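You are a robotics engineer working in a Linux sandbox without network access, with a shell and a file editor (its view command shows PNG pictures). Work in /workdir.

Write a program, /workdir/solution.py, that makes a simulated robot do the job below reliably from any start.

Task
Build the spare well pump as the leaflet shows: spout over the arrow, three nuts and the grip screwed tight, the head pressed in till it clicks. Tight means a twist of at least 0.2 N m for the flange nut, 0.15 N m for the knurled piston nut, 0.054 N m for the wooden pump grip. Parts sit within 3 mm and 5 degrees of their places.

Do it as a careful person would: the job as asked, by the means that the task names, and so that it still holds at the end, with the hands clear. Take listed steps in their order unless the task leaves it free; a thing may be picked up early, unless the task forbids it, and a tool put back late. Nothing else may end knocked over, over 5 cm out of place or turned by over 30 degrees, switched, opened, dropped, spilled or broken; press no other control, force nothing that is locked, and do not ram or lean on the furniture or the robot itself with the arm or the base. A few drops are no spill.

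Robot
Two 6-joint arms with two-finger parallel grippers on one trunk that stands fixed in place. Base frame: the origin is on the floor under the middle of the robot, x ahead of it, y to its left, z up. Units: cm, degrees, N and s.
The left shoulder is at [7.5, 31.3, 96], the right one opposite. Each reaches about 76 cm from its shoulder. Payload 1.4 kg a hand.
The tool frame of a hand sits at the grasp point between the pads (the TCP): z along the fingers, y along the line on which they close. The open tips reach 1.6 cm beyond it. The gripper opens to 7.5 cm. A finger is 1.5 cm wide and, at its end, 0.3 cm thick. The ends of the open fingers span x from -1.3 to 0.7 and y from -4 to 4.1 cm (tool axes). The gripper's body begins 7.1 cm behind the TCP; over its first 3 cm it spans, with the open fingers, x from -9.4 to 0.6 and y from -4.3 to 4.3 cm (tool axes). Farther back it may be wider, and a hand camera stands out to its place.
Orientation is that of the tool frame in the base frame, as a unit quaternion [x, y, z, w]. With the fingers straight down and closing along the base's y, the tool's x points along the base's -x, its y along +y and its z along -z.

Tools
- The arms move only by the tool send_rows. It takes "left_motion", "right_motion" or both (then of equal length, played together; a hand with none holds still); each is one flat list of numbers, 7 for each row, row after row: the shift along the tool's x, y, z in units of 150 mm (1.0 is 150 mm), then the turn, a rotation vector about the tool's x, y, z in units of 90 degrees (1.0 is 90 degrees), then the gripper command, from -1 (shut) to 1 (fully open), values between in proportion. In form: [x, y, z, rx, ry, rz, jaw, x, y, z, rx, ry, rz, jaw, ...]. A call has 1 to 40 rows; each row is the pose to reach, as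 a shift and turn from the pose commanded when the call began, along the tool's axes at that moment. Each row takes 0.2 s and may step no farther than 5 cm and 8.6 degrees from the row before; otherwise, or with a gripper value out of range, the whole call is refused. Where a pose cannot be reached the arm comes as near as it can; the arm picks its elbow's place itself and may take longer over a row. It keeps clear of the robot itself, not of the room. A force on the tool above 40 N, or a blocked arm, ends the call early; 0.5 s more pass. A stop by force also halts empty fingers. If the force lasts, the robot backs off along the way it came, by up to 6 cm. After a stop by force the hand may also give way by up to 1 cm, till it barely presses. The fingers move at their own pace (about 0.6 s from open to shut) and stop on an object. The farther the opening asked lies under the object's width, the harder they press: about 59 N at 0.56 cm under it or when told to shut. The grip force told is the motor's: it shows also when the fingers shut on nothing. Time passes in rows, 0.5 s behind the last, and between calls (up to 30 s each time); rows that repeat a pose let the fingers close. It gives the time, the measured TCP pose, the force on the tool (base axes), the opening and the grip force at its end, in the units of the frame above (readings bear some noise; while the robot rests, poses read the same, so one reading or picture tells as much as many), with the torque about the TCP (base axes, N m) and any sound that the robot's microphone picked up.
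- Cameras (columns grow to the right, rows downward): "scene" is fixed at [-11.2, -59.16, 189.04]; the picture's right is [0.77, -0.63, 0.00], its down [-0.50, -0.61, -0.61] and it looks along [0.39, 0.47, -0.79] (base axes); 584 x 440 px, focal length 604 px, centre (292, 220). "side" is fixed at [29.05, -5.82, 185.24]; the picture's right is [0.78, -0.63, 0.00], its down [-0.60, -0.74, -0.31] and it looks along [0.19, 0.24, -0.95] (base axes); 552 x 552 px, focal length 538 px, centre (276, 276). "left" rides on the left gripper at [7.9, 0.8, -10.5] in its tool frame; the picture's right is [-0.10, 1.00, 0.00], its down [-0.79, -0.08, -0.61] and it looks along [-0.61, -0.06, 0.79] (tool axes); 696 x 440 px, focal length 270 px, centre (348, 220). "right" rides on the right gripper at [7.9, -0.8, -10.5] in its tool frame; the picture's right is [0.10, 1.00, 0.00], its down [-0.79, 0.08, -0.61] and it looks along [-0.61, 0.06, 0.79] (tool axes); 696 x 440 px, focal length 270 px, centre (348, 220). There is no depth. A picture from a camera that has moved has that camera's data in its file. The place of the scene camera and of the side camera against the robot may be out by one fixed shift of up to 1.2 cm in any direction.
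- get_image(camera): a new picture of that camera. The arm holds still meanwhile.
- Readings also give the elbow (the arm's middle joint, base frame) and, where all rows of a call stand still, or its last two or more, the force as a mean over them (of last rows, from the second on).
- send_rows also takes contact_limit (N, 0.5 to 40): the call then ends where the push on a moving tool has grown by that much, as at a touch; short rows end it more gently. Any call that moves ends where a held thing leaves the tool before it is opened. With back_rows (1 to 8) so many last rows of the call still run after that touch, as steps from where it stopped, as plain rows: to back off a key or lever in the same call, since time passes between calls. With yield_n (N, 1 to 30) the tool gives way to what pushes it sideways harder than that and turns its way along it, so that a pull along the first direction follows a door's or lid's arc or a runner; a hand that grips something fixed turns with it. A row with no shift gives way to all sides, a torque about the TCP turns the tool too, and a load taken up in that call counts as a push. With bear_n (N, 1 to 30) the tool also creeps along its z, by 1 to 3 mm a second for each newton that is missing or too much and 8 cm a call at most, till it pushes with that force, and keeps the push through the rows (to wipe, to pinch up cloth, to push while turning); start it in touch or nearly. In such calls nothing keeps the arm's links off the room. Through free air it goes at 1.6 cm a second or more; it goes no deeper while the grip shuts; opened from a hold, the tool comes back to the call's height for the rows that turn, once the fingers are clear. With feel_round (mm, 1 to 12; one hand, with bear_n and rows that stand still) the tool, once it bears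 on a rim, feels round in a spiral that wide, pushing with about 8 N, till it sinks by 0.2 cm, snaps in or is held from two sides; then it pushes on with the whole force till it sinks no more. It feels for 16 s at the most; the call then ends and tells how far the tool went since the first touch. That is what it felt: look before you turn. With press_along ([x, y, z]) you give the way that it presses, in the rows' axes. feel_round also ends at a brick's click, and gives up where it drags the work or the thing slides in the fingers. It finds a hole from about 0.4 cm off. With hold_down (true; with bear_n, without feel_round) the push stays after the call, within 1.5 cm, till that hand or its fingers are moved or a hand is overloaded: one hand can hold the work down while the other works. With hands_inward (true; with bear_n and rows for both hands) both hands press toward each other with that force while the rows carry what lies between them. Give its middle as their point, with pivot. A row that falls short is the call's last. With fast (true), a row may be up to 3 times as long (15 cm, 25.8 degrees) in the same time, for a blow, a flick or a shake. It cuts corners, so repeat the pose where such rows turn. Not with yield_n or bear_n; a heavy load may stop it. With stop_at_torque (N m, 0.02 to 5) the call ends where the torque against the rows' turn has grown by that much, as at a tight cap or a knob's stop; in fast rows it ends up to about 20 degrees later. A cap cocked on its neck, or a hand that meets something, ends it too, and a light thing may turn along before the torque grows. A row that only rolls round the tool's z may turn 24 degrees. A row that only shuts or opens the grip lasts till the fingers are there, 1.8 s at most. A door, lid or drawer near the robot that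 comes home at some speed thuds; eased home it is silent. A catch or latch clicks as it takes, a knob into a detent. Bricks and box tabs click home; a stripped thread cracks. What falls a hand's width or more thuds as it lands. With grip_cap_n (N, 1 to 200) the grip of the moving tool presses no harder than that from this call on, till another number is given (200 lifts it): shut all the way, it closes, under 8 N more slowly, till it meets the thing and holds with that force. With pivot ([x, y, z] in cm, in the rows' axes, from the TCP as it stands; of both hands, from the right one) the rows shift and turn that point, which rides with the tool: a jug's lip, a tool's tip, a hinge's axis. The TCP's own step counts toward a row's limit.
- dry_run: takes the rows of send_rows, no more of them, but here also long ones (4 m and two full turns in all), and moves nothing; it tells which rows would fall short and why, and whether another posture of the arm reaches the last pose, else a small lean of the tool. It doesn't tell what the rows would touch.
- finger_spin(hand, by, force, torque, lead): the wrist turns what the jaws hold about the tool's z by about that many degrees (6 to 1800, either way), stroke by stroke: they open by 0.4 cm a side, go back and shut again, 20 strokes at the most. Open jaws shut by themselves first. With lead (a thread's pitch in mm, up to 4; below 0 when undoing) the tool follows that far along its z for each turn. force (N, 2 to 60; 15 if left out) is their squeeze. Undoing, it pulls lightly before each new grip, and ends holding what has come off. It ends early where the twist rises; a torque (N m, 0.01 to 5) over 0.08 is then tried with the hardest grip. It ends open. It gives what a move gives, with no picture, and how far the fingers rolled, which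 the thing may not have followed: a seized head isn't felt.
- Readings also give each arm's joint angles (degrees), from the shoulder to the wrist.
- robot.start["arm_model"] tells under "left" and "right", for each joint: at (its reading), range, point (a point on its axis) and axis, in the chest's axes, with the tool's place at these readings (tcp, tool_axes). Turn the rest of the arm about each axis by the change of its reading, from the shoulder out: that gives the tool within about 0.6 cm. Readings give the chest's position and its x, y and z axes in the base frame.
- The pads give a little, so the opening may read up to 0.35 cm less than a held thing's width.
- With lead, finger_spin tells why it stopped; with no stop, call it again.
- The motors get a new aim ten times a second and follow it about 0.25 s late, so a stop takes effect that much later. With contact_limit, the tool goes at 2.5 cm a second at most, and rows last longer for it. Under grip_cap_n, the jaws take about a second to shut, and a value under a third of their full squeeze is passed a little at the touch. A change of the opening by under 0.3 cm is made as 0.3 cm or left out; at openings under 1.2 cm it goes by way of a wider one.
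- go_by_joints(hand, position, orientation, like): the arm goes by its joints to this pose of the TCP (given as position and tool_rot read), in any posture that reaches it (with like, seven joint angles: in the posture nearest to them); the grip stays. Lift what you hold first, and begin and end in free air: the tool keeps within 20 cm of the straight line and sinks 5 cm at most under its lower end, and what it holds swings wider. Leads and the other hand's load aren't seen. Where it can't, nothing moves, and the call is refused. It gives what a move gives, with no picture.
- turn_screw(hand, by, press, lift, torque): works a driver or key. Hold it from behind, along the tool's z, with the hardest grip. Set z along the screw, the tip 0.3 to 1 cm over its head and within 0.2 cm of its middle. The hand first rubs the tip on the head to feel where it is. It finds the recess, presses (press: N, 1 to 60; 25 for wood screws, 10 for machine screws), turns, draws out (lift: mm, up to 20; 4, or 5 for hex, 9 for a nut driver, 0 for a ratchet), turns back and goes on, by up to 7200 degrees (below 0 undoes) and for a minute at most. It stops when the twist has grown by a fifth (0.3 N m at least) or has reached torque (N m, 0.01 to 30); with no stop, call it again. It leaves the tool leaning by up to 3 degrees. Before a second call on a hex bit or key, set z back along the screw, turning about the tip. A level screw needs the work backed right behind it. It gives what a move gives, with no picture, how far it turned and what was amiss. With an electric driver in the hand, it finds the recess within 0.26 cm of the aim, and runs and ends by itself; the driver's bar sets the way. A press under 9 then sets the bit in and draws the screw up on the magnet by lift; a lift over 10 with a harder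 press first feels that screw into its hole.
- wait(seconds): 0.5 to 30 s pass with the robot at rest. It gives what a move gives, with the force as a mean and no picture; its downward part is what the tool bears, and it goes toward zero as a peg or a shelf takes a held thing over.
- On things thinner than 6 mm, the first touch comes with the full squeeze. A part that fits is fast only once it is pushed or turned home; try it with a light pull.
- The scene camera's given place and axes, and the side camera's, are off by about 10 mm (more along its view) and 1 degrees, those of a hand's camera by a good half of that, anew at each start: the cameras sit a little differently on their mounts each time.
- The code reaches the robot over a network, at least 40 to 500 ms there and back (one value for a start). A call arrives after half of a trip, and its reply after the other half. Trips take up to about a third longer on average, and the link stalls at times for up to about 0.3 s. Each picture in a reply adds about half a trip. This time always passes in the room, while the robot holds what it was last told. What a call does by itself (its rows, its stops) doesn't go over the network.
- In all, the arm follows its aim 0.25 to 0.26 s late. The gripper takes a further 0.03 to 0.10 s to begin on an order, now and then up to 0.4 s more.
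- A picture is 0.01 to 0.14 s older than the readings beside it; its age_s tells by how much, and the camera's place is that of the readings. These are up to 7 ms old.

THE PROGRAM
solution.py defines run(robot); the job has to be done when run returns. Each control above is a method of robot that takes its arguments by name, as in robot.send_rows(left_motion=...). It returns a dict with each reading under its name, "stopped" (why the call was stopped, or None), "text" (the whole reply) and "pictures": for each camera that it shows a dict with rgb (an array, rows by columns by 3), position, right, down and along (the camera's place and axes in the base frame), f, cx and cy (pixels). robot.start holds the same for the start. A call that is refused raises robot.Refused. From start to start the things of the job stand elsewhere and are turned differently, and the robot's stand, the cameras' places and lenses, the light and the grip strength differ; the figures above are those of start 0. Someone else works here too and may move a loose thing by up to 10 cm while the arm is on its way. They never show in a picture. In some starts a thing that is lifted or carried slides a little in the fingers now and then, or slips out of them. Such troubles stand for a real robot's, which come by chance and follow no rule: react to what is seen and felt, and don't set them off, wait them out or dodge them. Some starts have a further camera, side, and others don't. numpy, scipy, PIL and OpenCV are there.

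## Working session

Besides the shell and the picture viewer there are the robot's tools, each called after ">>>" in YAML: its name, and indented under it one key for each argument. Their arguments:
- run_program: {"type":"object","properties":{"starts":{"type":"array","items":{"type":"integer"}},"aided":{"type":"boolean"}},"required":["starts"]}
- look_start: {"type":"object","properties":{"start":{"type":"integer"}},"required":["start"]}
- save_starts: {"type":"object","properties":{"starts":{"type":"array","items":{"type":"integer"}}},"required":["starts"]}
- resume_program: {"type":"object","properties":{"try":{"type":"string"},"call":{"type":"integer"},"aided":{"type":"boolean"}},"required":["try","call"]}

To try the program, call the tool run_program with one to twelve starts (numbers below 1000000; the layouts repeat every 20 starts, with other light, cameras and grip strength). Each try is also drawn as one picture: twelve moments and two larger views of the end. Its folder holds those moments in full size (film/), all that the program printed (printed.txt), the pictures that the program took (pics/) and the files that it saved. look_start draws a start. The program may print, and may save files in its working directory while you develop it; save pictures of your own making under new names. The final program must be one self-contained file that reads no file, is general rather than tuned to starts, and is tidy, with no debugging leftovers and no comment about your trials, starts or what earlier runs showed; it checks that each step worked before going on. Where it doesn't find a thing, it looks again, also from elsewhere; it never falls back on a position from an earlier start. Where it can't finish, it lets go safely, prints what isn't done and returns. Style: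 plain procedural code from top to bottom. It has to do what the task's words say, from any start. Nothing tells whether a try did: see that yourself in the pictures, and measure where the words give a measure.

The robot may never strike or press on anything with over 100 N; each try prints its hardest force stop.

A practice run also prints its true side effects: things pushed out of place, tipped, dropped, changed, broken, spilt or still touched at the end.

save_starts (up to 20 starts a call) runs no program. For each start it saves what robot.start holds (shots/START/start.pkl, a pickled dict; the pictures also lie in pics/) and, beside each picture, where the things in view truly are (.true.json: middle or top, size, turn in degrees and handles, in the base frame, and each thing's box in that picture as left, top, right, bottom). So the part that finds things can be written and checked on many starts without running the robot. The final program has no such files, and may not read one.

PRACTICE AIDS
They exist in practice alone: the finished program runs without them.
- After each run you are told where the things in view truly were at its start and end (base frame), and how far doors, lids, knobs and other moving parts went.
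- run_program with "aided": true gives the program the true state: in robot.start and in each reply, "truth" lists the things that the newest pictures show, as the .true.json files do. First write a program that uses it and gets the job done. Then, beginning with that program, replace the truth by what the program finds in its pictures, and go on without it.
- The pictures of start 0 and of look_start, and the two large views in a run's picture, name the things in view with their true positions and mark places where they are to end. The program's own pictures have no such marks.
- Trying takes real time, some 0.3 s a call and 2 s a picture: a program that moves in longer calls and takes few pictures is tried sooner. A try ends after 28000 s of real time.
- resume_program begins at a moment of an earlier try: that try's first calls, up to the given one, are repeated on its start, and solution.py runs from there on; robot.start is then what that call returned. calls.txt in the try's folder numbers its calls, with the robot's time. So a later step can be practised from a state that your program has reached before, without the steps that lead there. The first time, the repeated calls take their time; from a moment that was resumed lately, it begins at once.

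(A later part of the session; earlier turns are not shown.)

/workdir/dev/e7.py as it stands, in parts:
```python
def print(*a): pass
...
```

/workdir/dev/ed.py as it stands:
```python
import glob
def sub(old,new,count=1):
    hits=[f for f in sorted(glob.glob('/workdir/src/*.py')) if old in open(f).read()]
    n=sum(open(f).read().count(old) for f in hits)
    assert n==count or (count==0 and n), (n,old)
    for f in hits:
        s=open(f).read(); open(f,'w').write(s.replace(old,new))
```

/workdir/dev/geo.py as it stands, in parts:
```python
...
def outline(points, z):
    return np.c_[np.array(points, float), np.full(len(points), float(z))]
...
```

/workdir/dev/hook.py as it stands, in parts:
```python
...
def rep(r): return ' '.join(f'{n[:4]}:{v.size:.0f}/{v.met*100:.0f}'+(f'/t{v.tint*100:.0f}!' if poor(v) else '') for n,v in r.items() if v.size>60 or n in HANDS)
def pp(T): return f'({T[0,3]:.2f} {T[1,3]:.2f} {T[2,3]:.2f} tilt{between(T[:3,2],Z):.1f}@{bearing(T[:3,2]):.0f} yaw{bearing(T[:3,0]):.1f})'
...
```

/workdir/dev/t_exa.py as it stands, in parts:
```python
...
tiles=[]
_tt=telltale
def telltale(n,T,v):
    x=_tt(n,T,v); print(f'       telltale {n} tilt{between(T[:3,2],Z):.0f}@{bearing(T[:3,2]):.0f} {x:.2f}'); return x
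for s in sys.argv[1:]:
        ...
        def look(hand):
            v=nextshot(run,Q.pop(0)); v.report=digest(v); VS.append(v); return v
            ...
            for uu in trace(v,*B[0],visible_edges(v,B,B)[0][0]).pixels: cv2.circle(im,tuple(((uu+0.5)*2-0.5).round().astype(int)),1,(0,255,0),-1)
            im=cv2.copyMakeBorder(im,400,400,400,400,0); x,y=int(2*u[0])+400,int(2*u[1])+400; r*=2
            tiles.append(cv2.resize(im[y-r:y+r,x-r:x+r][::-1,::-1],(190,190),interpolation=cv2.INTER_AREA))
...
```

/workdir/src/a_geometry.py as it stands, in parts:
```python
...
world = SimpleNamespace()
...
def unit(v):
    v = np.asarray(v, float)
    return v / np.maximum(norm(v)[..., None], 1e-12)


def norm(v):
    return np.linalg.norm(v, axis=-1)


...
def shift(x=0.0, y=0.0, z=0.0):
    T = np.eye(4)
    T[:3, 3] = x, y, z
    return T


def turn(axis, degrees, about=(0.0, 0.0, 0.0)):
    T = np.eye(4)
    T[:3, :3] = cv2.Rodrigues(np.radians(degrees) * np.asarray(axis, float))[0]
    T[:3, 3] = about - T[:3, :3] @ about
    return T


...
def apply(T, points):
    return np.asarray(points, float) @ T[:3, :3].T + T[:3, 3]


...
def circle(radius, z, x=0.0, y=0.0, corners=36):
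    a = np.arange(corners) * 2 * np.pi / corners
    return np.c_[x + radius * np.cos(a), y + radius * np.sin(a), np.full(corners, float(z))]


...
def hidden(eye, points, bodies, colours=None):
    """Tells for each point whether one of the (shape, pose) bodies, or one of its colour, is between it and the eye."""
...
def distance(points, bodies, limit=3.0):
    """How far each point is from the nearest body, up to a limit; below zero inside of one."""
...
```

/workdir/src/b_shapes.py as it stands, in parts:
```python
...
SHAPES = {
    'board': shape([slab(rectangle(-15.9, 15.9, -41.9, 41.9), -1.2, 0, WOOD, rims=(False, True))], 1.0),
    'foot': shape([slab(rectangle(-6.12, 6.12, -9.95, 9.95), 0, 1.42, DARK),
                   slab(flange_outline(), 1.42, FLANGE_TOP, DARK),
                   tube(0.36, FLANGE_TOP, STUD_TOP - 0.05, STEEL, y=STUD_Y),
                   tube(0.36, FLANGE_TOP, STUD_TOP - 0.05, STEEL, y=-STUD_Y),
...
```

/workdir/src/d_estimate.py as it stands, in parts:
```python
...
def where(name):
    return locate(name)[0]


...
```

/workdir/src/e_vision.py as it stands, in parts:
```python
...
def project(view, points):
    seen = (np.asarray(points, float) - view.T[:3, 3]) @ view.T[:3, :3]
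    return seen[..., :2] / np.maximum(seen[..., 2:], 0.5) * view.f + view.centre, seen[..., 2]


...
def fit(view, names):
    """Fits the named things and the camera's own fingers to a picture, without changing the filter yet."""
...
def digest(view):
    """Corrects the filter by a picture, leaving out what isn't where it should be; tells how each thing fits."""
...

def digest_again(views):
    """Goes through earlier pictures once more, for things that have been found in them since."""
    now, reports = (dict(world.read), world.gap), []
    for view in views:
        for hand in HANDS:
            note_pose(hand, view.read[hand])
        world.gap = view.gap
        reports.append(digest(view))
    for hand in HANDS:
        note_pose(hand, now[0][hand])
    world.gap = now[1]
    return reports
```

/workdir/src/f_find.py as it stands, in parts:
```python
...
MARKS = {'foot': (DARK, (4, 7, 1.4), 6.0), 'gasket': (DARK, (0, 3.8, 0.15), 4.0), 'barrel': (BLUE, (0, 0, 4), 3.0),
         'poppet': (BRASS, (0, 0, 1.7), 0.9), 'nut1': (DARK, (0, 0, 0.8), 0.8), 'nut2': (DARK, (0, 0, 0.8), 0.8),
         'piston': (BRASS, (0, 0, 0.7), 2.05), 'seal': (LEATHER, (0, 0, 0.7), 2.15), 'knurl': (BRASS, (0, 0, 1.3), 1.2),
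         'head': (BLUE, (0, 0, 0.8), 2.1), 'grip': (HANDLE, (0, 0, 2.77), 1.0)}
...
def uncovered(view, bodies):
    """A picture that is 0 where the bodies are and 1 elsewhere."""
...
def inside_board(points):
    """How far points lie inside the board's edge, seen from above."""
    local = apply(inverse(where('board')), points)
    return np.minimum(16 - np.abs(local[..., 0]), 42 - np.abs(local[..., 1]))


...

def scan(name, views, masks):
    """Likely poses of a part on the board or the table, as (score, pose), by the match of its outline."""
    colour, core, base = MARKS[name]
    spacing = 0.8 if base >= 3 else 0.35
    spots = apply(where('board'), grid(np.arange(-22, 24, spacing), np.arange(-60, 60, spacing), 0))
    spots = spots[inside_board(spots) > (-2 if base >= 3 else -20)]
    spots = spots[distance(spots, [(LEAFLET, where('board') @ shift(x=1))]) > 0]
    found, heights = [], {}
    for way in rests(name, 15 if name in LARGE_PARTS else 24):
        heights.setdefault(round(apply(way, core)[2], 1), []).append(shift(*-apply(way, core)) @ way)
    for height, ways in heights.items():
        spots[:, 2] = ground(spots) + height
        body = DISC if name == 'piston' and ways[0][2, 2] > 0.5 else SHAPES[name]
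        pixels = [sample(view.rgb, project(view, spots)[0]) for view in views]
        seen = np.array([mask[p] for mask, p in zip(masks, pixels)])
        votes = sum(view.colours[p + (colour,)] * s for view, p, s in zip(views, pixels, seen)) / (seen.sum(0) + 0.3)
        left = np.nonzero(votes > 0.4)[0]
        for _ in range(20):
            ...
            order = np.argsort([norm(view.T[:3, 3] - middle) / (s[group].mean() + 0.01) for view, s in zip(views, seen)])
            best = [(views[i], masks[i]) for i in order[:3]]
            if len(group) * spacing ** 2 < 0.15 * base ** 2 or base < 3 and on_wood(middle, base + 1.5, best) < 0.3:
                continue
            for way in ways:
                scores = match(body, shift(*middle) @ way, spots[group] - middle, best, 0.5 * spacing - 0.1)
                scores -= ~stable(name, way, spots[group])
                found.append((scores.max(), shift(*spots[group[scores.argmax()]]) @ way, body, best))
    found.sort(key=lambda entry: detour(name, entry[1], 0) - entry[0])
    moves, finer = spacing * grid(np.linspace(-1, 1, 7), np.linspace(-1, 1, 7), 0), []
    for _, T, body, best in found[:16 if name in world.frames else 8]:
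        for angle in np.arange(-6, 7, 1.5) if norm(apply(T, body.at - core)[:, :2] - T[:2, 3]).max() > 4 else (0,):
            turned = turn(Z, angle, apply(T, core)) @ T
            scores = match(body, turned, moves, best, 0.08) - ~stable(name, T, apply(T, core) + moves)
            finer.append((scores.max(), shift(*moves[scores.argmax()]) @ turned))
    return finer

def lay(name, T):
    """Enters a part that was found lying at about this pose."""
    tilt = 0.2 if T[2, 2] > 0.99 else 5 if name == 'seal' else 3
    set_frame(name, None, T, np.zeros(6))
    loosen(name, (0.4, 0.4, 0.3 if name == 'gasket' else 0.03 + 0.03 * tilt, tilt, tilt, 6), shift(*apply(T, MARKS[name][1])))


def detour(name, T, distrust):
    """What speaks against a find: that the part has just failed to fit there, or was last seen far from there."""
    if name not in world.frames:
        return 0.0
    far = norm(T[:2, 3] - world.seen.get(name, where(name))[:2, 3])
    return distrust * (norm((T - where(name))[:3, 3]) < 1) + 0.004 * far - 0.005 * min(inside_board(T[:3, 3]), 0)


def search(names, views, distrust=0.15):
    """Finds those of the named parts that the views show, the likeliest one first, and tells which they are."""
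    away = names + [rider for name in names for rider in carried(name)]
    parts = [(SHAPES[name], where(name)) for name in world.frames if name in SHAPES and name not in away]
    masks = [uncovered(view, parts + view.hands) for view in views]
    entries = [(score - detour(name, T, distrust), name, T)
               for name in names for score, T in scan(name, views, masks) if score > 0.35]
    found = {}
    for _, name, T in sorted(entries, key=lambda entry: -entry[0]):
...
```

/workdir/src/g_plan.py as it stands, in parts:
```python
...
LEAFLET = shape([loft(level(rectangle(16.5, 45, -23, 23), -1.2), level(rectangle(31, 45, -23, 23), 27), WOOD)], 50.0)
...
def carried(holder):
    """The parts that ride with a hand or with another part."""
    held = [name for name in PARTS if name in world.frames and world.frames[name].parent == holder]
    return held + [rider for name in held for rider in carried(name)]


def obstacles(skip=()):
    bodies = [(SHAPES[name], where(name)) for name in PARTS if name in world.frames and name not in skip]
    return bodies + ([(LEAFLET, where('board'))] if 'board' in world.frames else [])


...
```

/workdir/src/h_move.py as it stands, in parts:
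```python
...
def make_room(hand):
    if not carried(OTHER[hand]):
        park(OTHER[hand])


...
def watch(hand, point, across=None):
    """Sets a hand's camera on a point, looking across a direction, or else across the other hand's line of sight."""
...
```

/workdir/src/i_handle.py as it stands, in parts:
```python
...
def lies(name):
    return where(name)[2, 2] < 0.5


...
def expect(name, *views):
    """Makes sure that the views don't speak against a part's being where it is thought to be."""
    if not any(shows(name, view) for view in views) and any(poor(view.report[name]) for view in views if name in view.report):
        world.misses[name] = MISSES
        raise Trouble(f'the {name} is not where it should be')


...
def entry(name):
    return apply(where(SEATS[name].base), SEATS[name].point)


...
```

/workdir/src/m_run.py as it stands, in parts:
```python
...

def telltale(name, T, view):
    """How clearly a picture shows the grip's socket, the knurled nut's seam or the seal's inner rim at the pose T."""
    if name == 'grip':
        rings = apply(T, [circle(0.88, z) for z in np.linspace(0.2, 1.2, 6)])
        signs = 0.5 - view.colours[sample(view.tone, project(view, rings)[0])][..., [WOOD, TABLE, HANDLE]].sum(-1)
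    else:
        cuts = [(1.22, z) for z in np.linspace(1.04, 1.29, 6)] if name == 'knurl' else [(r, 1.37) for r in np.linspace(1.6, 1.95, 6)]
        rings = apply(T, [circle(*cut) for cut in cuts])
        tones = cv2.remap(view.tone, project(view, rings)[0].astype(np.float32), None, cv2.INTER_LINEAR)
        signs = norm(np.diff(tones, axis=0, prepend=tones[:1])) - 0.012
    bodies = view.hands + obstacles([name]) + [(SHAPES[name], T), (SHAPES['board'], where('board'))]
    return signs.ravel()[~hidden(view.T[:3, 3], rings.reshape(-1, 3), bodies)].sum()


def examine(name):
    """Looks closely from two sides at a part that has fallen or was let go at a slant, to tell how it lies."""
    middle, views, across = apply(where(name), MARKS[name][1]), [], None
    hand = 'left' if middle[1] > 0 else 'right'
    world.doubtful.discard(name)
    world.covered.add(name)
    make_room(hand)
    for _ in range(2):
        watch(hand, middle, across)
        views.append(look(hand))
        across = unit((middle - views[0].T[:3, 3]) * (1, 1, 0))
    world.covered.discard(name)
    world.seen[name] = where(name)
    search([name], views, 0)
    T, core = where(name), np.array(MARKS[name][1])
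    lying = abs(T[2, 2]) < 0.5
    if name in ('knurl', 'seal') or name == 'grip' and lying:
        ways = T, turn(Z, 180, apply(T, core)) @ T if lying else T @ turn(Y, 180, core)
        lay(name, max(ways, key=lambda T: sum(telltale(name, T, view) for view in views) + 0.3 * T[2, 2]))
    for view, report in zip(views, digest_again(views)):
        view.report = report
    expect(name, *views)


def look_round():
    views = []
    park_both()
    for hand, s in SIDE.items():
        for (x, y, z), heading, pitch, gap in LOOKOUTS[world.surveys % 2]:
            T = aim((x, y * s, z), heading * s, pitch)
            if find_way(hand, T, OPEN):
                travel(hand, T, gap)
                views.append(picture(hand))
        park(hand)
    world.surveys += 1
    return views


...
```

View /workdir/v/a.png

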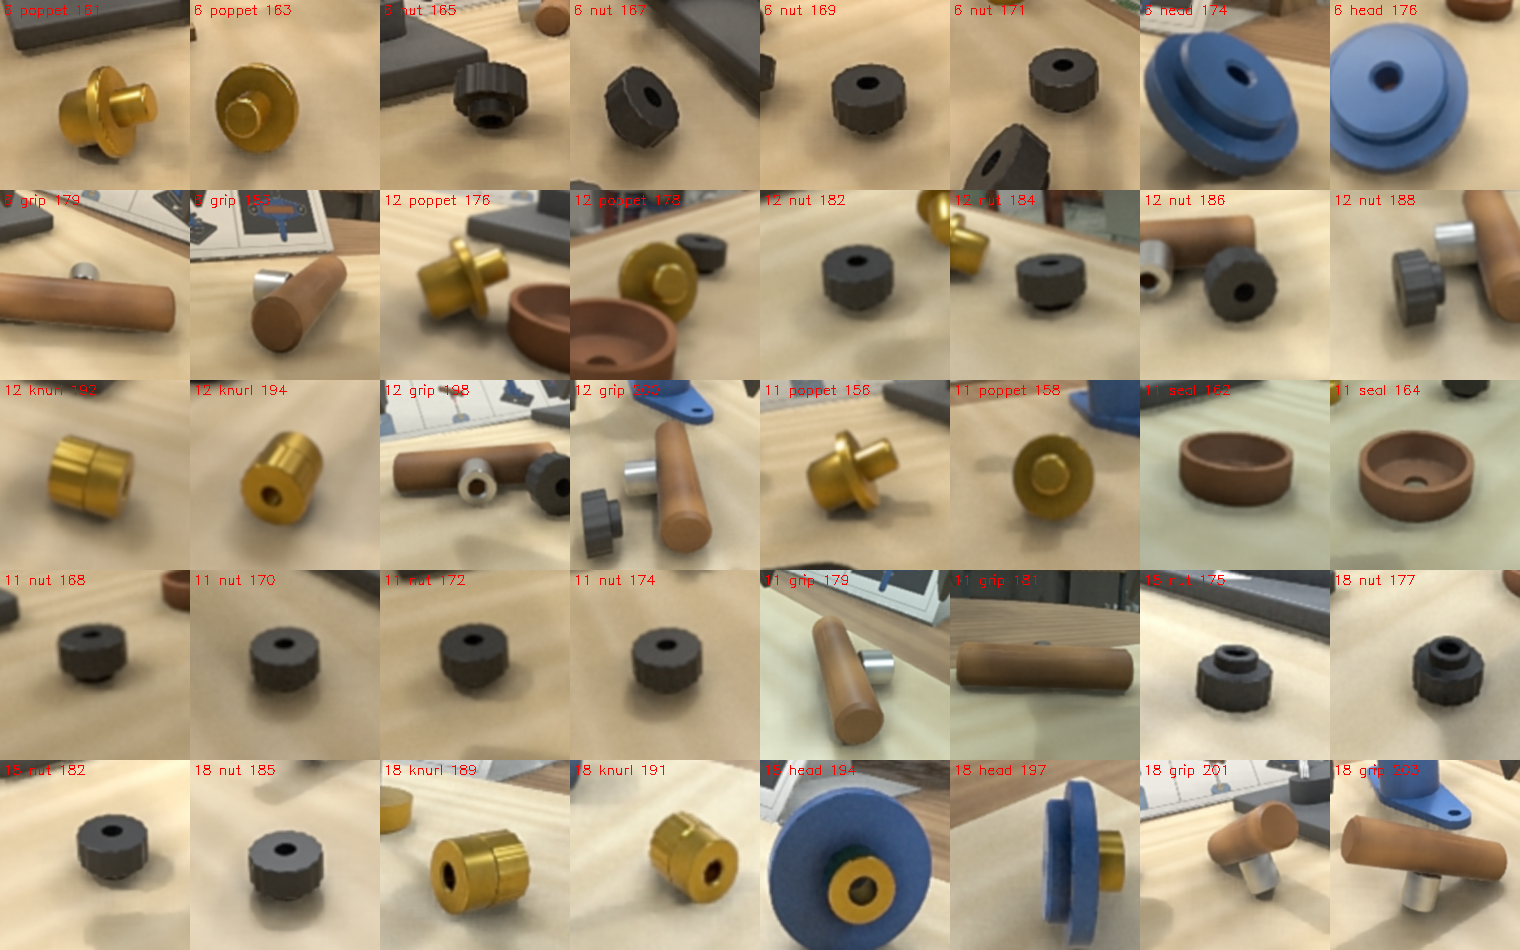

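```bash
cd /workdir/dev; PYTHONPATH=.:$PYTHONPATH python - <<'E'
from ed import sub
sub('''def digest_again(views):
    """Goes through earlier pictures once more, for things that have been found in them since."""
''','''def digest_again(views, method=None):
    """Goes through earlier pictures once more, for things that have been found in them since."""
''')
sub("        reports.append(digest(view))\n","        reports.append((method or digest)(view))\n")
sub('''def detour(name, T, distrust):
    """What speaks against a find: that the part has just failed to fit there, or was last seen far from there."""
    if name not in world.frames:
        return 0.0
    far = norm(T[:2, 3] - world.seen.get(name, where(name))[:2, 3])
    return distrust * (norm((T - where(name))[:3, 3]) < 1) + 0.004 * far - 0.005 * min(inside_board(T[:3, 3]), 0)


def search(names, views, distrust=0.15):
    """Finds those of the named parts that the views show, the likeliest one first, and tells which they are."""
    away = names + [rider for name in names for rider in carried(name)]
    parts = [(SHAPES[name], where(name)) for name in world.frames if name in SHAPES and name not in away]
    masks = [uncovered(view, parts + view.hands) for view in views]
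    entries = [(score - detour(name, T, distrust), name, T)
               for name in names for score, T in scan(name, views, masks) if score > 0.35]
''','''def masks_for(names, views):
    away = names + [rider for name in names for rider in carried(name)]
    parts = [(SHAPES[name], where(name)) for name in world.frames if name in SHAPES and name not in away]
    return [uncovered(view, parts + view.hands) for view in views]


def search(names, views):
    """Finds those of the named parts that the views show, the likeliest one first, and tells which they are.

    A place where a part has just failed to fit counts for less.
    """
    masks = masks_for(names, views)
    entries = [(score - detour(name, T) - 0.15 * (name in world.frames and norm((T - where(name))[:3, 3]) < 1), name, T)
               for name in names for score, T in scan(name, views, masks) if score > 0.35]
''')
sub('''def scan(name, views, masks):
    """Likely poses of a part on the board or the table, as (score, pose), by the match of its outline."""
''','''def detour(name, T):
    """What it counts against a find that it is far from where the part was last seen, or far off the board."""
    if name not in world.seen:
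        return 0.0
    return 0.004 * norm((T - world.seen[name])[:2, 3]) - 0.005 * min(inside_board(T[:3, 3]), 0)


def scan(name, views, masks, near=None):
    """Likely poses of a part on the board or the table, or near a point, as (score, pose), by the match of its outline."""
''')
sub('''    spots = spots[distance(spots, [(LEAFLET, where('board') @ shift(x=1))]) > 0]
''','''    spots = spots[distance(spots, [(LEAFLET, where('board') @ shift(x=1))]) > 0]
    if near is not None:
        spots = spots[norm((spots - near)[:, :2]) < 5 + base]
''')
sub("detour(name, entry[1], 0)","detour(name, entry[1])")
s=open('/workdir/src/m_run.py').read()
a=s.index('def telltale'); b=s.index('def look_round')
s=s[:a]+'''def seam_shows(name, T, view):
    """How sharply a picture changes at the knurled nut's seam or the seal's inner rim, if the part is at the pose T."""
    cuts = np.linspace((1.22, 1.04), (1.22, 1.29), 6) if name == 'knurl' else np.linspace((1.6, 1.37), (1.95, 1.37), 6)
    rings = apply(T, [circle(*cut) for cut in cuts])
    bodies = view.hands + obstacles([name]) + [(SHAPES[name], T), (SHAPES['board'], where('board'))]
    tones = cv2.remap(view.tone, project(view, rings)[0].astype(np.float32), None, cv2.INTER_LINEAR)
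    return (norm(np.diff(tones, axis=0)).sum(0) - 0.08)[~hidden(view.T[:3, 3], rings[-1], bodies)].sum()


def how_it_lies(name, views, near):
    """The pose near a point in which a part's outline and edges fit the views best, or None."""
    tried = []
    for score, T in sorted(scan(name, views, masks_for([name], views), near), key=lambda entry: -entry[0]):
        if score > 0.25 and len(tried) < 8 and all(np.abs(T - other)[:3, 2:].max() > 0.25 for _, other in tried):
            lay(name, T)
            reports = digest_again(views, lambda view: fit(view, [name])[2])
            verdicts = [report[name] for report in reports if name in report]
            tried.append((0.5 * score + sum(v.met * v.size for v in verdicts) / (50 + sum(v.size for v in verdicts)), T))
    return max(tried, key=lambda entry: entry[0])[1] if tried else None


def examine(name):
    """Looks closely from two sides at a part that has fallen or was let go at a slant, to tell how it lies.

    The shapes of the knurled nut and of the seal fit either way round; their seams tell.
    """
    core, views, across = np.array(MARKS[name][1]), [], None
    middle = apply(where(name), core)
    hand = 'left' if middle[1] > 0 else 'right'
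    world.doubtful.discard(name)
    world.covered.add(name)
    make_room(hand)
    for _ in range(2):
        watch(hand, middle, across)
        views.append(look(hand))
        across = unit((middle - views[0].T[:3, 3]) * (1, 1, 0))
    world.covered.discard(name)
    T = how_it_lies(name, views, middle)
    lay(name, where(name) if T is None else T)
    for view, report in zip(views, digest_again(views)):
        view.report = report
    expect(name, *views)
    if name in ('knurl', 'seal'):
        lay(name, max(where(name), where(name) @ turn(Y, 180, np.array([0, 0, SHAPES[name].solids[0].middle[2]])),
                      key=lambda T: sum(seam_shows(name, T, view) for view in views) + 0.3 * T[2, 2]))
        digest(views[-1])


'''+s[b:]
open('/workdir/src/m_run.py','w').write(s)
sub('''        lay(name, max(where(name), where(name) @ turn(Y, 180, np.array([0, 0, SHAPES[name].solids[0].middle[2]])),
                      key=lambda T: sum(seam_shows(name, T, view) for view in views) + 0.3 * T[2, 2]))
''','''        ways = where(name), where(name) @ turn(Y, 180, SHAPES[name].solids[0].middle)
        lay(name, max(ways, key=lambda T: sum(seam_shows(name, T, view) for view in views) + 0.3 * T[2, 2]))
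''')
sub('''    core, views, across = np.array(MARKS[name][1]), [], None
    middle = apply(where(name), core)
''','''    middle, views, across = apply(where(name), MARKS[name][1]), [], None
''')
E
python - <<'E'
s=open('t_exa.py').read()
s=s.replace('''_tt=telltale
def telltale(n,T,v):
    x=_tt(n,T,v);''','''_tt=seam_shows
_da=digest_again
def digest_again(views,m=None):
    r=_da(views,m)
    if m: print('        try',pp(where(name)),[rep({name:x[name]}) for x in r if name in x])
    return r
def seam_shows(n,T,v):
    x=_tt(n,T,v);''').replace("x,y=int(2*u[0])+400,int(2*u[1])+400","x,y=int(2*np.clip(u[0],0,695))+400,int(2*np.clip(u[1],0,439))+400")
open('t_exa.py','w').write(s)
E
(OMP_NUM_THREADS=1 python t_exa.py 6 12 > ../v/t1.txt 2>&1 &  OMP_NUM_THREADS=1 python t_exa.py 11 18 > ../v/t2.txt 2>&1; wait); cat ../v/t1.txt ../v/t2.txt | cut -c1-150; python -c "
import cv2,numpy as np
cv2.imwrite('/workdir/v/a.png',np.vstack([cv2.imread(f'/workdir/v/e{s}.png') for s in (6,11)]))"
```

```text
        try (44.10 24.90 74.06 tilt68.0@-120 yaw-120.0) ['poppet:318/0.96/0.99', 'poppet:304/0.98/0.94']
        try (44.70 24.46 74.06 tilt68.0@-144 yaw-144.0) ['poppet:318/0.96/0.99', 'poppet:311/0.96/0.96']
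        try (42.50 22.62 75.58 tilt125.0@48 yaw-132.0) ['poppet:242/0.57/0.76', 'poppet:267/0.94/0.95']
        try (43.00 22.45 75.58 tilt125.0@72 yaw-108.0) ['poppet:261/0.60/0.79', 'poppet:188/0.93/0.97']
        try (42.27 23.08 75.58 tilt125.0@24 yaw-156.0) ['poppet:236/0.54/0.68', 'poppet:245/0.90/0.94']
        try (43.72 22.09 74.06 tilt68.0@96 yaw96.0) ['poppet:251/0.65/0.80', 'poppet:240/0.68/0.86']
        try (43.59 25.10 74.06 tilt68.0@-96 yaw-96.0) ['poppet:289/0.79/0.98', 'poppet:250/0.95/0.96']
        try (42.15 23.30 75.58 tilt125.0@0 yaw180.0) ['poppet:234/0.48/0.70', 'poppet:223/0.78/0.80']
6 poppet ok (44.45 24.74 74.02 tilt67.5@-130 yaw-127.0) truth tilt 68 ['poppet:317/0.95/0.99', 'poppet:307/0.98/0.95'] 2s
        try (45.24 8.41 74.50 tilt90.0@-168 yaw-168.0) ['nut1:200/0.80/0.50', 'nut1:208/0.78/0.93']
        try (43.97 8.78 73.73 tilt45.0@-48 yaw-48.0) ['nut1:202/0.98/0.48', 'nut1:231/1.00/0.96']
        try (45.01 8.12 73.73 tilt45.0@168 yaw168.0) ['nut1:184/0.66/0.39', 'nut1:206/0.58/0.64']
        try (43.26 7.57 74.50 tilt90.0@24 yaw24.0) ['nut1:194/0.77/0.55', 'nut1:169/0.92/0.95']
        try (44.43 9.15 74.50 tilt90.0@-96 yaw-96.0) ['nut1:195/0.71/0.55', 'nut1:203/0.48/0.60']
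        try (43.31 8.25 74.50 tilt90.0@0 yaw0.0) ['nut1:221/0.77/0.53', 'nut1:167/0.91/0.97']
        try (44.43 7.21 74.50 tilt90.0@96 yaw96.0) ['nut1:212/0.70/0.47', 'nut1:182/0.58/0.70']
        try (44.99 8.71 74.50 tilt90.0@-144 yaw-144.0) ['nut1:195/0.76/0.56', 'nut1:210/0.75/0.91']
6 nut1 ok (43.88 8.68 73.73 tilt44.4@-42 yaw-47.4) truth tilt 45 ['nut1:201/0.98/0.47', 'nut1:228/1.00/0.97'] 2s
        try (40.18 5.09 73.20 tilt0.0@0 yaw0.0) ['nut2:223/1.00/0.95', 'nut2:212/1.00/0.92']
        try (43.97 8.79 73.73 tilt45.0@-48 yaw-48.0) ['nut2:183/0.98/0.86', 'nut2:307/0.99/0.84']
        try (44.31 7.46 74.50 tilt90.0@96 yaw96.0) ['nut2:168/0.67/0.80', 'nut2:253/0.61/0.62']
        try (44.10 9.37 74.50 tilt90.0@-72 yaw-72.0) ['nut2:179/0.70/0.68', 'nut2:218/0.82/0.77']
        try (44.86 7.56 74.50 tilt90.0@120 yaw120.0) ['nut2:171/0.65/0.65', 'nut2:256/0.60/0.59']
        try (39.56 5.44 73.73 tilt45.0@-24 yaw-24.0) ['nut2:164/0.87/0.96', 'nut2:178/0.62/0.66']
        try (43.71 8.60 73.73 tilt45.0@-24 yaw-24.0) ['nut2:181/0.99/0.82', 'nut2:254/0.72/0.81']
        try (40.65 5.65 73.73 tilt45.0@-144 yaw-144.0) ['nut2:191/0.58/0.79', 'nut2:152/0.88/0.92']
6 nut2 ok (40.14 5.12 73.24 tilt0.0@-8 yaw0.7) truth tilt 0 ['nut2:227/1.00/0.94', 'nut2:212/1.00/0.91'] 2s
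        try (50.38 -29.30 76.08 tilt148.0@75 yaw-105.0) ['head:419/0.96/0.84', 'head:573/0.93/0.86']
        try (49.85 -28.83 76.08 tilt148.0@45 yaw-135.0) ['head:407/0.96/0.79', 'head:395/0.86/0.99']
        try (50.71 -29.31 76.08 tilt148.0@105 yaw-75.0) ['head:410/0.96/0.86', 'head:546/0.95/0.75']
        try (49.55 -28.50 76.08 tilt148.0@30 yaw-150.0) ['head:433/0.81/0.55', 'head:396/0.86/0.99']
        try (49.39 -27.94 76.08 tilt148.0@0 yaw180.0) ['head:423/0.47/0.59', 'head:329/0.74/0.95']
        try (51.38 -29.09 76.08 tilt148.0@135 yaw-45.0) ['head:277/0.57/0.70', 'head:454/0.74/0.73']
        try (49.40 -27.60 76.08 tilt148.0@-15 yaw165.0) ['head:420/0.43/0.52', 'head:292/0.69/0.94']
        try (50.50 -28.42 73.20 tilt0.0@0 yaw0.0) ['head:464/0.31/0.31', 'head:452/0.48/0.61']
6 head ok (50.38 -29.28 76.03 tilt147.1@77 yaw-104.0) truth tilt 148 ['head:422/0.97/0.84', 'head:541/0.95/0.82'] 2s
        try (53.02 -7.09 74.11 tilt86.0@40 yaw40.5) ['grip:473/0.73/0.56', 'grip:287/0.68/0.48']
        try (57.10 -3.39 74.11 tilt86.0@-140 yaw-139.5) ['grip:407/0.96/0.56', 'grip:293/0.97/0.42']
        try (53.46 -7.70 74.11 tilt86.0@40 yaw40.5) ['grip:473/0.73/0.55', 'grip:286/0.68/0.50']
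        try (57.67 -3.99 74.11 tilt86.0@-140 yaw-139.5) ['grip:407/0.96/0.56', 'grip:291/0.97/0.44']
        try (52.65 -7.04 74.11 tilt86.0@36 yaw36.0) ['grip:473/0.73/0.55', 'grip:287/0.69/0.48']
        try (53.05 -7.36 74.11 tilt86.0@45 yaw45.0) ['grip:473/0.73/0.55', 'grip:287/0.69/0.48']
        try (57.28 -3.74 74.11 tilt86.0@-146 yaw-145.5) ['grip:409/0.97/0.56', 'grip:292/0.97/0.42']
        try (56.79 -3.41 74.11 tilt86.0@-134 yaw-133.5) ['grip:407/0.96/0.56', 'grip:293/0.97/0.43']
6 grip ok (57.10 -3.43 74.08 tilt86.1@-138 yaw-147.3) truth tilt 86 ['grip:407/0.96/0.56', 'grip:293/0.95/0.40'] 3s
        try (38.14 -1.17 74.06 tilt68.0@-48 yaw-48.0) ['poppet:279/0.88/0.80', 'poppet:247/0.85/0.99']
        try (38.82 -0.84 74.06 tilt68.0@-72 yaw-72.0) ['poppet:276/0.88/0.82', 'poppet:209/0.79/0.98']
        try (37.87 -1.59 74.06 tilt68.0@-24 yaw-24.0) ['poppet:281/0.90/0.79', 'poppet:217/0.82/0.99']
        try (39.36 -0.78 74.06 tilt68.0@-96 yaw-96.0) ['poppet:266/0.63/0.55', 'poppet:181/0.82/0.97']
        try (38.76 -3.08 75.58 tilt125.0@72 yaw-108.0) ['poppet:259/0.54/0.46', 'poppet:189/0.76/0.81']
        try (39.22 -3.49 75.58 tilt125.0@96 yaw-84.0) ['poppet:251/0.41/0.49', 'poppet:191/0.90/0.98']
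        try (40.32 -2.81 75.58 tilt125.0@144 yaw-36.0) ['poppet:280/0.67/0.67', 'poppet:180/0.90/0.99']
        try (39.89 -3.43 75.58 tilt125.0@120 yaw-60.0) ['poppet:234/0.49/0.56', 'poppet:196/0.88/0.99']
12 poppet ok (38.01 -1.22 74.18 tilt69.5@-42 yaw-44.6) truth tilt 68 ['poppet:280/0.88/0.80', 'poppet:231/0.84/0.92'] 2s
        try (37.79 3.86 73.20 tilt0.0@0 yaw0.0) ['nut1:216/1.00/0.95', 'nut1:222/0.98/0.72']
        try (38.14 3.63 74.80 tilt180.0@0 yaw180.0) ['nut1:185/0.96/0.93', 'nut1:158/0.64/0.70']
        try (37.16 4.21 73.73 tilt45.0@-24 yaw-24.0) ['nut1:147/0.87/0.96', 'nut1:195/0.56/0.51']
        try (37.38 3.33 73.73 tilt45.0@72 yaw72.0) ['nut1:194/0.64/0.72', 'nut1:204/0.61/0.36']
        try (38.46 4.10 73.73 tilt45.0@-168 yaw-168.0) ['nut1:189/0.50/0.60', 'nut1:162/0.59/0.56']
        try (37.43 4.98 74.50 tilt90.0@-72 yaw-72.0) ['nut1:183/0.67/0.64', 'nut1:169/0.55/0.56']
        try (38.01 3.77 73.73 tilt45.0@144 yaw144.0) ['nut1:204/0.69/0.65', 'nut1:198/0.49/0.59']
        try (37.52 3.19 74.50 tilt90.0@96 yaw96.0) ['nut1:199/0.53/0.72', 'nut1:177/0.43/0.37']
12 nut1 ok (37.84 3.89 73.23 tilt0.0@35 yaw0.7) truth tilt 0 ['nut1:216/1.00/0.95', 'nut1:221/0.98/0.73'] 2s
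        try (43.26 14.88 74.50 tilt90.0@168 yaw168.0) ['nut1:218/0.98/0.91', 'nut1:218/0.97/0.83']
        try (43.13 14.46 74.50 tilt90.0@144 yaw144.0) ['nut1:201/0.89/0.91', 'nut1:146/0.93/0.81']
        try (42.92 15.04 73.73 tilt45.0@168 yaw168.0) ['nut1:175/0.82/0.96', 'nut1:215/0.56/0.60']
        try (41.21 15.05 74.50 tilt90.0@0 yaw0.0) ['nut1:232/0.93/0.91', 'nut1:178/0.63/0.53']
        try (42.70 15.61 73.73 tilt45.0@-144 yaw-144.0) ['nut1:186/0.81/0.93', 'nut1:193/0.50/0.47']
        try (42.92 15.28 73.73 tilt45.0@-168 yaw-168.0) ['nut1:184/0.81/0.93', 'nut1:201/0.49/0.54']
        try (42.65 14.24 74.50 tilt90.0@120 yaw120.0) ['nut1:185/0.82/0.91', 'nut1:166/0.92/0.83']
        try (43.15 15.44 74.50 tilt90.0@-168 yaw-168.0) ['nut1:222/0.98/0.91', 'nut1:196/0.68/0.55']
12 nut1 ok (43.20 14.92 74.50 tilt90.4@169 yaw25.7) truth tilt 90 ['nut1:215/0.99/0.92', 'nut1:216/0.95/0.85'] 3s
        try (40.11 -20.09 74.40 tilt90.0@96 yaw96.0) ['knurl:214/0.96/0.97', 'knurl:257/0.98/0.99']
        try (40.11 -17.50 74.40 tilt90.0@-96 yaw-96.0) ['knurl:218/0.96/0.97', 'knurl:256/0.98/0.99']
        try (39.69 -17.56 74.40 tilt90.0@-72 yaw-72.0) ['knurl:161/0.97/0.97', 'knurl:256/0.98/0.99']
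        try (39.57 -19.92 74.40 tilt90.0@72 yaw72.0) ['knurl:219/0.97/0.97', 'knurl:257/0.98/0.99']
        try (40.39 -19.92 74.40 tilt90.0@120 yaw120.0) ['knurl:164/0.80/0.98', 'knurl:258/0.97/0.99']
        try (39.46 -17.72 74.40 tilt90.0@-48 yaw-48.0) ['knurl:150/0.89/0.97', 'knurl:254/0.97/0.99']
        try (40.86 -17.67 74.40 tilt90.0@-120 yaw-120.0) ['knurl:193/0.75/0.94', 'knurl:255/0.98/0.99']
        try (39.22 -19.65 74.40 tilt90.0@48 yaw48.0) ['knurl:242/0.65/0.71', 'knurl:210/0.32/0.59']
       telltale knurl tilt87@95 0.83
       telltale knurl tilt87@95 -0.70
       telltale knurl tilt93@-85 0.39
       telltale knurl tilt93@-85 -0.76
12 knurl ok (40.13 -20.18 74.32 tilt88.5@94 yaw106.4) truth tilt 90 ['knurl:214/0.96/0.97', 'knurl:253/0.96/0.98'] 2s
        try (44.98 18.82 74.11 tilt86.0@-24 yaw-24.0) ['grip:383/0.68/0.44', 'grip:374/0.94/0.66']
        try (43.81 16.14 74.11 tilt86.0@-24 yaw-24.0) ['grip:391/0.45/0.35', 'grip:403/0.61/0.38']
        try (50.43 17.29 74.11 tilt86.0@159 yaw159.0) ['grip:327/0.58/0.31', 'grip:368/0.76/0.62']
        try (51.02 18.43 74.11 tilt86.0@153 yaw153.0) ['grip:289/0.52/0.27', 'grip:269/0.55/0.45']
        try (48.86 13.89 74.11 tilt86.0@156 yaw156.0) ['grip:327/0.53/0.32', 'grip:411/0.48/0.34']
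        try (51.28 19.19 74.11 tilt86.0@154 yaw154.5) ['grip:328/0.48/0.23', 'grip:218/0.41/0.38']
        try (45.51 20.32 74.11 tilt86.0@-21 yaw-21.0) ['grip:395/0.38/0.27', 'grip:255/0.63/0.50']
        try (44.39 12.14 73.75 tilt28.0@60 yaw150.0) ['grip:375/0.27/0.05', 'grip:256/0.44/0.24']
12 grip ok (45.00 18.25 74.08 tilt86.6@-28 yaw-49.8) truth tilt 86 ['grip:357/0.67/0.45', 'grip:327/0.64/0.55'] 3s
        try (47.93 32.39 74.06 tilt68.0@-120 yaw-120.0) ['poppet:290/0.93/0.88', 'poppet:254/1.00/0.99']
        try (47.31 32.71 74.06 tilt68.0@-96 yaw-96.0) ['poppet:236/0.89/0.85', 'poppet:256/0.97/0.99']
        try (46.33 30.22 75.58 tilt125.0@48 yaw-132.0) ['poppet:229/0.54/0.70', 'poppet:240/0.94/0.99']
        try (48.42 32.07 74.06 tilt68.0@-144 yaw-144.0) ['poppet:283/0.90/0.89', 'poppet:260/0.88/0.99']
        try (46.71 29.93 75.58 tilt125.0@72 yaw-108.0) ['poppet:225/0.61/0.77', 'poppet:244/0.94/0.99']
        try (46.77 32.64 74.06 tilt68.0@-72 yaw-72.0) ['poppet:256/0.88/0.87', 'poppet:244/0.85/0.99']
        try (46.90 30.22 74.06 tilt68.0@72 yaw72.0) ['poppet:248/0.40/0.59', 'poppet:206/0.82/0.97']
        try (47.41 29.98 75.58 tilt125.0@96 yaw-84.0) ['poppet:259/0.63/0.72', 'poppet:217/0.89/0.99']
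11 poppet ok (47.92 32.42 74.07 tilt68.2@-118 yaw-121.1) truth tilt 68 ['poppet:290/0.93/0.88', 'poppet:223/0.99/0.99'] 3s
        try (46.79 -6.42 74.60 tilt180.0@0 yaw180.0) ['seal:203/0.96/0.77', 'seal:240/0.96/0.75']
        try (46.79 -6.42 73.20 tilt0.0@0 yaw0.0) ['seal:193/0.97/0.71', 'seal:246/0.91/0.60']
        try (45.26 -7.74 75.30 tilt90.0@48 yaw48.0) ['seal:229/0.48/0.25', 'seal:182/0.27/0.41']
        try (47.14 -6.81 75.30 tilt90.0@-72 yaw-72.0) ['seal:181/0.36/0.48', 'seal:259/0.34/0.19']
        try (47.59 -8.09 75.30 tilt90.0@120 yaw120.0) ['seal:143/0.35/0.42', 'seal:258/0.44/0.13']
        try (47.43 -7.02 75.30 tilt90.0@-96 yaw-96.0) ['seal:197/0.45/0.42', 'seal:267/0.40/0.27']
        try (47.01 -6.73 75.30 tilt90.0@-48 yaw-48.0) ['seal:169/0.46/0.44', 'seal:253/0.48/0.13']
        try (46.41 -6.70 75.30 tilt90.0@-144 yaw-144.0) ['seal:219/0.46/0.24', 'seal:203/0.40/0.48']
       telltale seal tilt178@-113 0.00
       telltale seal tilt178@-113 0.00
       telltale seal tilt2@67 6.34
       telltale seal tilt2@67 6.98
11 seal ok (46.75 -6.45 73.26 tilt2.4@71 yaw0.8) truth tilt 0 ['seal:204/0.95/0.75', 'seal:245/0.92/0.70'] 3s
        try (43.55 2.48 73.20 tilt0.0@0 yaw0.0) ['nut2:184/0.97/0.76', 'nut2:224/0.96/0.88']
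        try (43.78 2.83 74.80 tilt180.0@0 yaw180.0) ['nut2:132/0.70/0.69', 'nut2:192/0.94/0.85']
        try (43.25 1.95 73.73 tilt45.0@72 yaw72.0) ['nut2:162/0.64/0.54', 'nut2:150/0.85/0.91']
        try (44.09 2.25 73.73 tilt45.0@168 yaw168.0) ['nut2:170/0.55/0.32', 'nut2:191/0.64/0.58']
        try (43.25 3.26 73.73 tilt45.0@-72 yaw-72.0) ['nut2:142/0.67/0.61', 'nut2:193/0.49/0.47']
        try (43.05 1.95 73.73 tilt45.0@48 yaw48.0) ['nut2:164/0.61/0.62', 'nut2:152/0.87/0.91']
        try (44.22 2.71 73.73 tilt45.0@-168 yaw-168.0) ['nut2:154/0.51/0.43', 'nut2:197/0.59/0.52']
        try (44.12 2.04 73.73 tilt45.0@144 yaw144.0) ['nut2:175/0.62/0.40', 'nut2:199/0.51/0.72']
11 nut2 ok (43.54 2.54 73.22 tilt0.0@43 yaw1.4) truth tilt 0 ['nut2:184/0.97/0.75', 'nut2:225/0.99/0.87'] 2s
        try (41.01 21.67 73.20 tilt0.0@0 yaw0.0) ['nut1:219/0.96/0.90', 'nut1:228/1.00/0.92']
        try (41.24 21.89 74.80 tilt180.0@0 yaw180.0) ['nut1:192/0.95/0.90', 'nut1:200/0.96/0.91']
        try (40.39 21.74 73.73 tilt45.0@-48 yaw-48.0) ['nut1:147/0.88/0.89', 'nut1:199/0.47/0.57']
        try (40.60 21.22 73.73 tilt45.0@96 yaw96.0) ['nut1:194/0.63/0.65', 'nut1:151/0.84/0.85']
        try (41.56 21.62 74.50 tilt90.0@168 yaw168.0) ['nut1:198/0.59/0.50', 'nut1:209/0.54/0.71']
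        try (40.36 21.13 73.73 tilt45.0@72 yaw72.0) ['nut1:200/0.53/0.73', 'nut1:155/0.88/0.91']
        try (41.40 22.13 74.50 tilt90.0@-120 yaw-120.0) ['nut1:194/0.46/0.78', 'nut1:199/0.48/0.47']
        try (40.49 22.01 73.73 tilt45.0@-24 yaw-24.0) ['nut1:144/0.87/0.90', 'nut1:200/0.58/0.69']
11 nut1 ok (41.08 21.70 73.18 tilt0.0@81 yaw-0.4) truth tilt 0 ['nut1:220/0.97/0.90', 'nut1:227/1.00/0.92'] 2s
        try (59.38 -11.72 74.11 tilt86.0@-32 yaw-31.5) ['grip:328/0.72/0.75', 'grip:412/0.72/0.59']
        try (64.09 -14.61 74.11 tilt86.0@149 yaw148.5) ['grip:323/0.95/0.75', 'grip:350/0.98/0.56']
        try (59.12 -11.86 74.11 tilt86.0@-26 yaw-25.5) ['grip:328/0.72/0.75', 'grip:422/0.68/0.59']
        try (60.46 -9.87 74.11 tilt86.0@-32 yaw-31.5) ['grip:242/0.47/0.73', 'grip:419/0.42/0.42']
        try (58.80 -11.93 74.11 tilt86.0@-21 yaw-21.0) ['grip:328/0.72/0.74', 'grip:416/0.67/0.58']
        try (64.37 -14.40 74.11 tilt86.0@156 yaw156.0) ['grip:323/0.95/0.75', 'grip:348/0.98/0.56']
        try (63.42 -14.66 74.11 tilt86.0@141 yaw141.0) ['grip:324/0.95/0.74', 'grip:350/0.97/0.55']
        try (65.72 -12.13 74.11 tilt86.0@147 yaw147.0) ['grip:238/0.56/0.58', 'grip:352/0.56/0.37']
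11 grip ok (64.13 -14.57 74.07 tilt86.3@149 yaw158.7) truth tilt 86 ['grip:324/0.95/0.76', 'grip:347/0.96/0.55'] 2s
        try (42.99 -11.80 74.80 tilt180.0@0 yaw180.0) ['nut1:215/1.00/0.93', 'nut1:210/0.98/0.89']
        try (42.77 -11.32 73.20 tilt0.0@0 yaw0.0) ['nut1:209/0.72/0.73', 'nut1:216/0.82/0.68']
        try (43.21 -10.86 73.73 tilt45.0@-168 yaw-168.0) ['nut1:199/0.47/0.31', 'nut1:212/0.67/0.52']
        try (42.51 -9.71 74.50 tilt90.0@-96 yaw-96.0) ['nut1:186/0.46/0.36', 'nut1:201/0.62/0.57']
        try (43.44 -11.02 74.50 tilt90.0@168 yaw168.0) ['nut1:192/0.51/0.37', 'nut1:201/0.62/0.65']
        try (41.92 -11.39 73.73 tilt45.0@48 yaw48.0) ['nut1:161/0.75/0.65', 'nut1:207/0.64/0.54']
        try (42.06 -11.73 74.50 tilt90.0@72 yaw72.0) ['nut1:218/0.61/0.43', 'nut1:211/0.63/0.64']
        try (42.94 -9.93 74.50 tilt90.0@-120 yaw-120.0) ['nut1:203/0.52/0.34', 'nut1:196/0.68/0.59']
18 nut1 ok (43.02 -11.71 74.81 tilt179.1@172 yaw178.1) truth tilt 180 ['nut1:215/1.00/0.93', 'nut1:214/0.99/0.87'] 2s
        try (41.51 5.95 73.20 tilt0.0@0 yaw0.0) ['nut2:218/1.00/0.97', 'nut2:235/1.00/0.95']
        try (41.97 5.70 74.80 tilt180.0@0 yaw180.0) ['nut2:186/0.91/0.98', 'nut2:194/0.91/0.96']
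        try (41.22 5.30 73.73 tilt45.0@72 yaw72.0) ['nut2:198/0.66/0.75', 'nut2:157/0.87/0.93']
        try (41.14 6.37 73.73 tilt45.0@-48 yaw-48.0) ['nut2:150/0.88/0.97', 'nut2:201/0.61/0.75']
        try (41.93 5.59 74.50 tilt90.0@144 yaw144.0) ['nut2:203/0.62/0.56', 'nut2:202/0.51/0.84']
        try (40.98 6.14 73.73 tilt45.0@-72 yaw-72.0) ['nut2:150/0.83/0.96', 'nut2:209/0.65/0.63']
        try (42.04 6.07 74.50 tilt90.0@-144 yaw-144.0) ['nut2:210/0.65/0.78', 'nut2:213/0.70/0.62']
        try (41.97 6.39 73.73 tilt45.0@-144 yaw-144.0) ['nut2:193/0.64/0.76', 'nut2:185/0.66/0.65']
18 nut2 ok (41.59 5.89 73.20 tilt0.1@38 yaw1.4) truth tilt 0 ['nut2:219/1.00/0.96', 'nut2:235/1.00/0.95'] 2s
        try (49.88 -32.61 74.40 tilt90.0@144 yaw144.0) ['knurl:233/1.00/0.99', 'knurl:167/0.99/0.99']
        try (47.76 -31.44 74.40 tilt90.0@-24 yaw-24.0) ['knurl:234/1.00/0.99', 'knurl:167/1.00/0.99']
        try (47.96 -30.88 74.40 tilt90.0@-48 yaw-48.0) ['knurl:234/1.00/0.99', 'knurl:170/0.99/0.99']
        try (50.10 -32.12 74.40 tilt90.0@168 yaw168.0) ['knurl:235/1.00/0.99', 'knurl:168/1.00/0.99']
        try (47.52 -32.08 74.40 tilt90.0@0 yaw0.0) ['knurl:236/1.00/0.99', 'knurl:141/0.87/0.99']
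        try (48.61 -33.49 74.40 tilt90.0@96 yaw96.0) ['knurl:210/0.73/0.93', 'knurl:119/0.55/0.78']
        try (49.24 -32.98 74.40 tilt90.0@120 yaw120.0) ['knurl:235/1.00/0.99', 'knurl:152/0.98/0.99']
        try (48.49 -31.02 74.40 tilt90.0@-96 yaw-96.0) ['knurl:214/0.73/0.93', 'knurl:118/0.46/0.60']
       telltale knurl tilt90@-30 2.06
       telltale knurl tilt90@-30 0.83
       telltale knurl tilt90@150 -0.20
       telltale knurl tilt90@150 -0.20
18 knurl ok (47.78 -31.35 74.34 tilt90.2@-32 yaw72.5) truth tilt 90 ['knurl:236/1.00/0.99', 'knurl:172/0.99/0.99'] 2s
        try (59.13 -35.75 76.10 tilt90.0@-135 yaw-135.0) ['head:580/0.96/0.88', 'head:309/0.93/0.82']
        try (59.49 -35.81 76.10 tilt90.0@-150 yaw-150.0) ['head:566/0.97/0.88', 'head:345/0.95/0.77']
        try (57.51 -36.95 76.10 tilt90.0@30 yaw30.0) ['head:431/0.92/0.99', 'head:362/0.55/0.47']
        try (59.45 -36.12 76.10 tilt90.0@-165 yaw-165.0) ['head:594/0.98/0.88', 'head:327/0.66/0.37']
        try (57.92 -37.71 76.10 tilt90.0@60 yaw60.0) ['head:424/0.92/0.96', 'head:461/0.42/0.21']
        try (57.99 -37.00 76.10 tilt90.0@45 yaw45.0) ['head:428/0.92/0.99', 'head:354/0.62/0.58']
        try (57.20 -36.63 76.10 tilt90.0@15 yaw15.0) ['head:420/0.71/0.72', 'head:381/0.53/0.40']
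        try (59.59 -36.32 76.10 tilt90.0@180 yaw180.0) ['head:537/0.53/0.44', 'head:450/0.60/0.42']
18 head ok (59.13 -35.67 76.07 tilt90.1@-131 yaw120.3) truth tilt 90 ['head:580/0.96/0.88', 'head:314/0.94/0.82'] 2s
        try (50.11 12.83 73.75 tilt28.0@-6 yaw84.0) ['grip:193/0.81/0.69', 'grip:420/0.90/0.64']
        try (50.10 12.50 73.75 tilt28.0@-2 yaw88.5) ['grip:195/0.69/0.57', 'grip:421/0.93/0.62']
        try (50.01 13.14 73.75 tilt28.0@-9 yaw81.0) ['grip:189/0.76/0.60', 'grip:420/0.88/0.64']
        try (50.22 12.19 73.75 tilt28.0@1 yaw91.5) ['grip:216/0.55/0.29', 'grip:425/0.94/0.59']
        try (51.17 13.05 73.23 tilt0.0@0 yaw-148.5) ['grip:351/0.24/0.27', 'grip:437/0.50/0.45']
        try (50.33 11.55 73.75 tilt28.0@9 yaw99.0) ['grip:278/0.36/0.28', 'grip:417/0.86/0.51']
        try (51.53 13.39 73.23 tilt0.0@0 yaw-139.5) ['grip:303/0.22/0.31', 'grip:427/0.47/0.45']
        try (50.35 11.22 73.75 tilt28.0@14 yaw103.5) ['grip:323/0.37/0.30', 'grip:406/0.57/0.45']
18 grip ok (50.38 13.02 73.51 tilt25.7@-3 yaw79.5) truth tilt 28 ['grip:194/0.81/0.67', 'grip:428/0.77/0.57'] 3s
```

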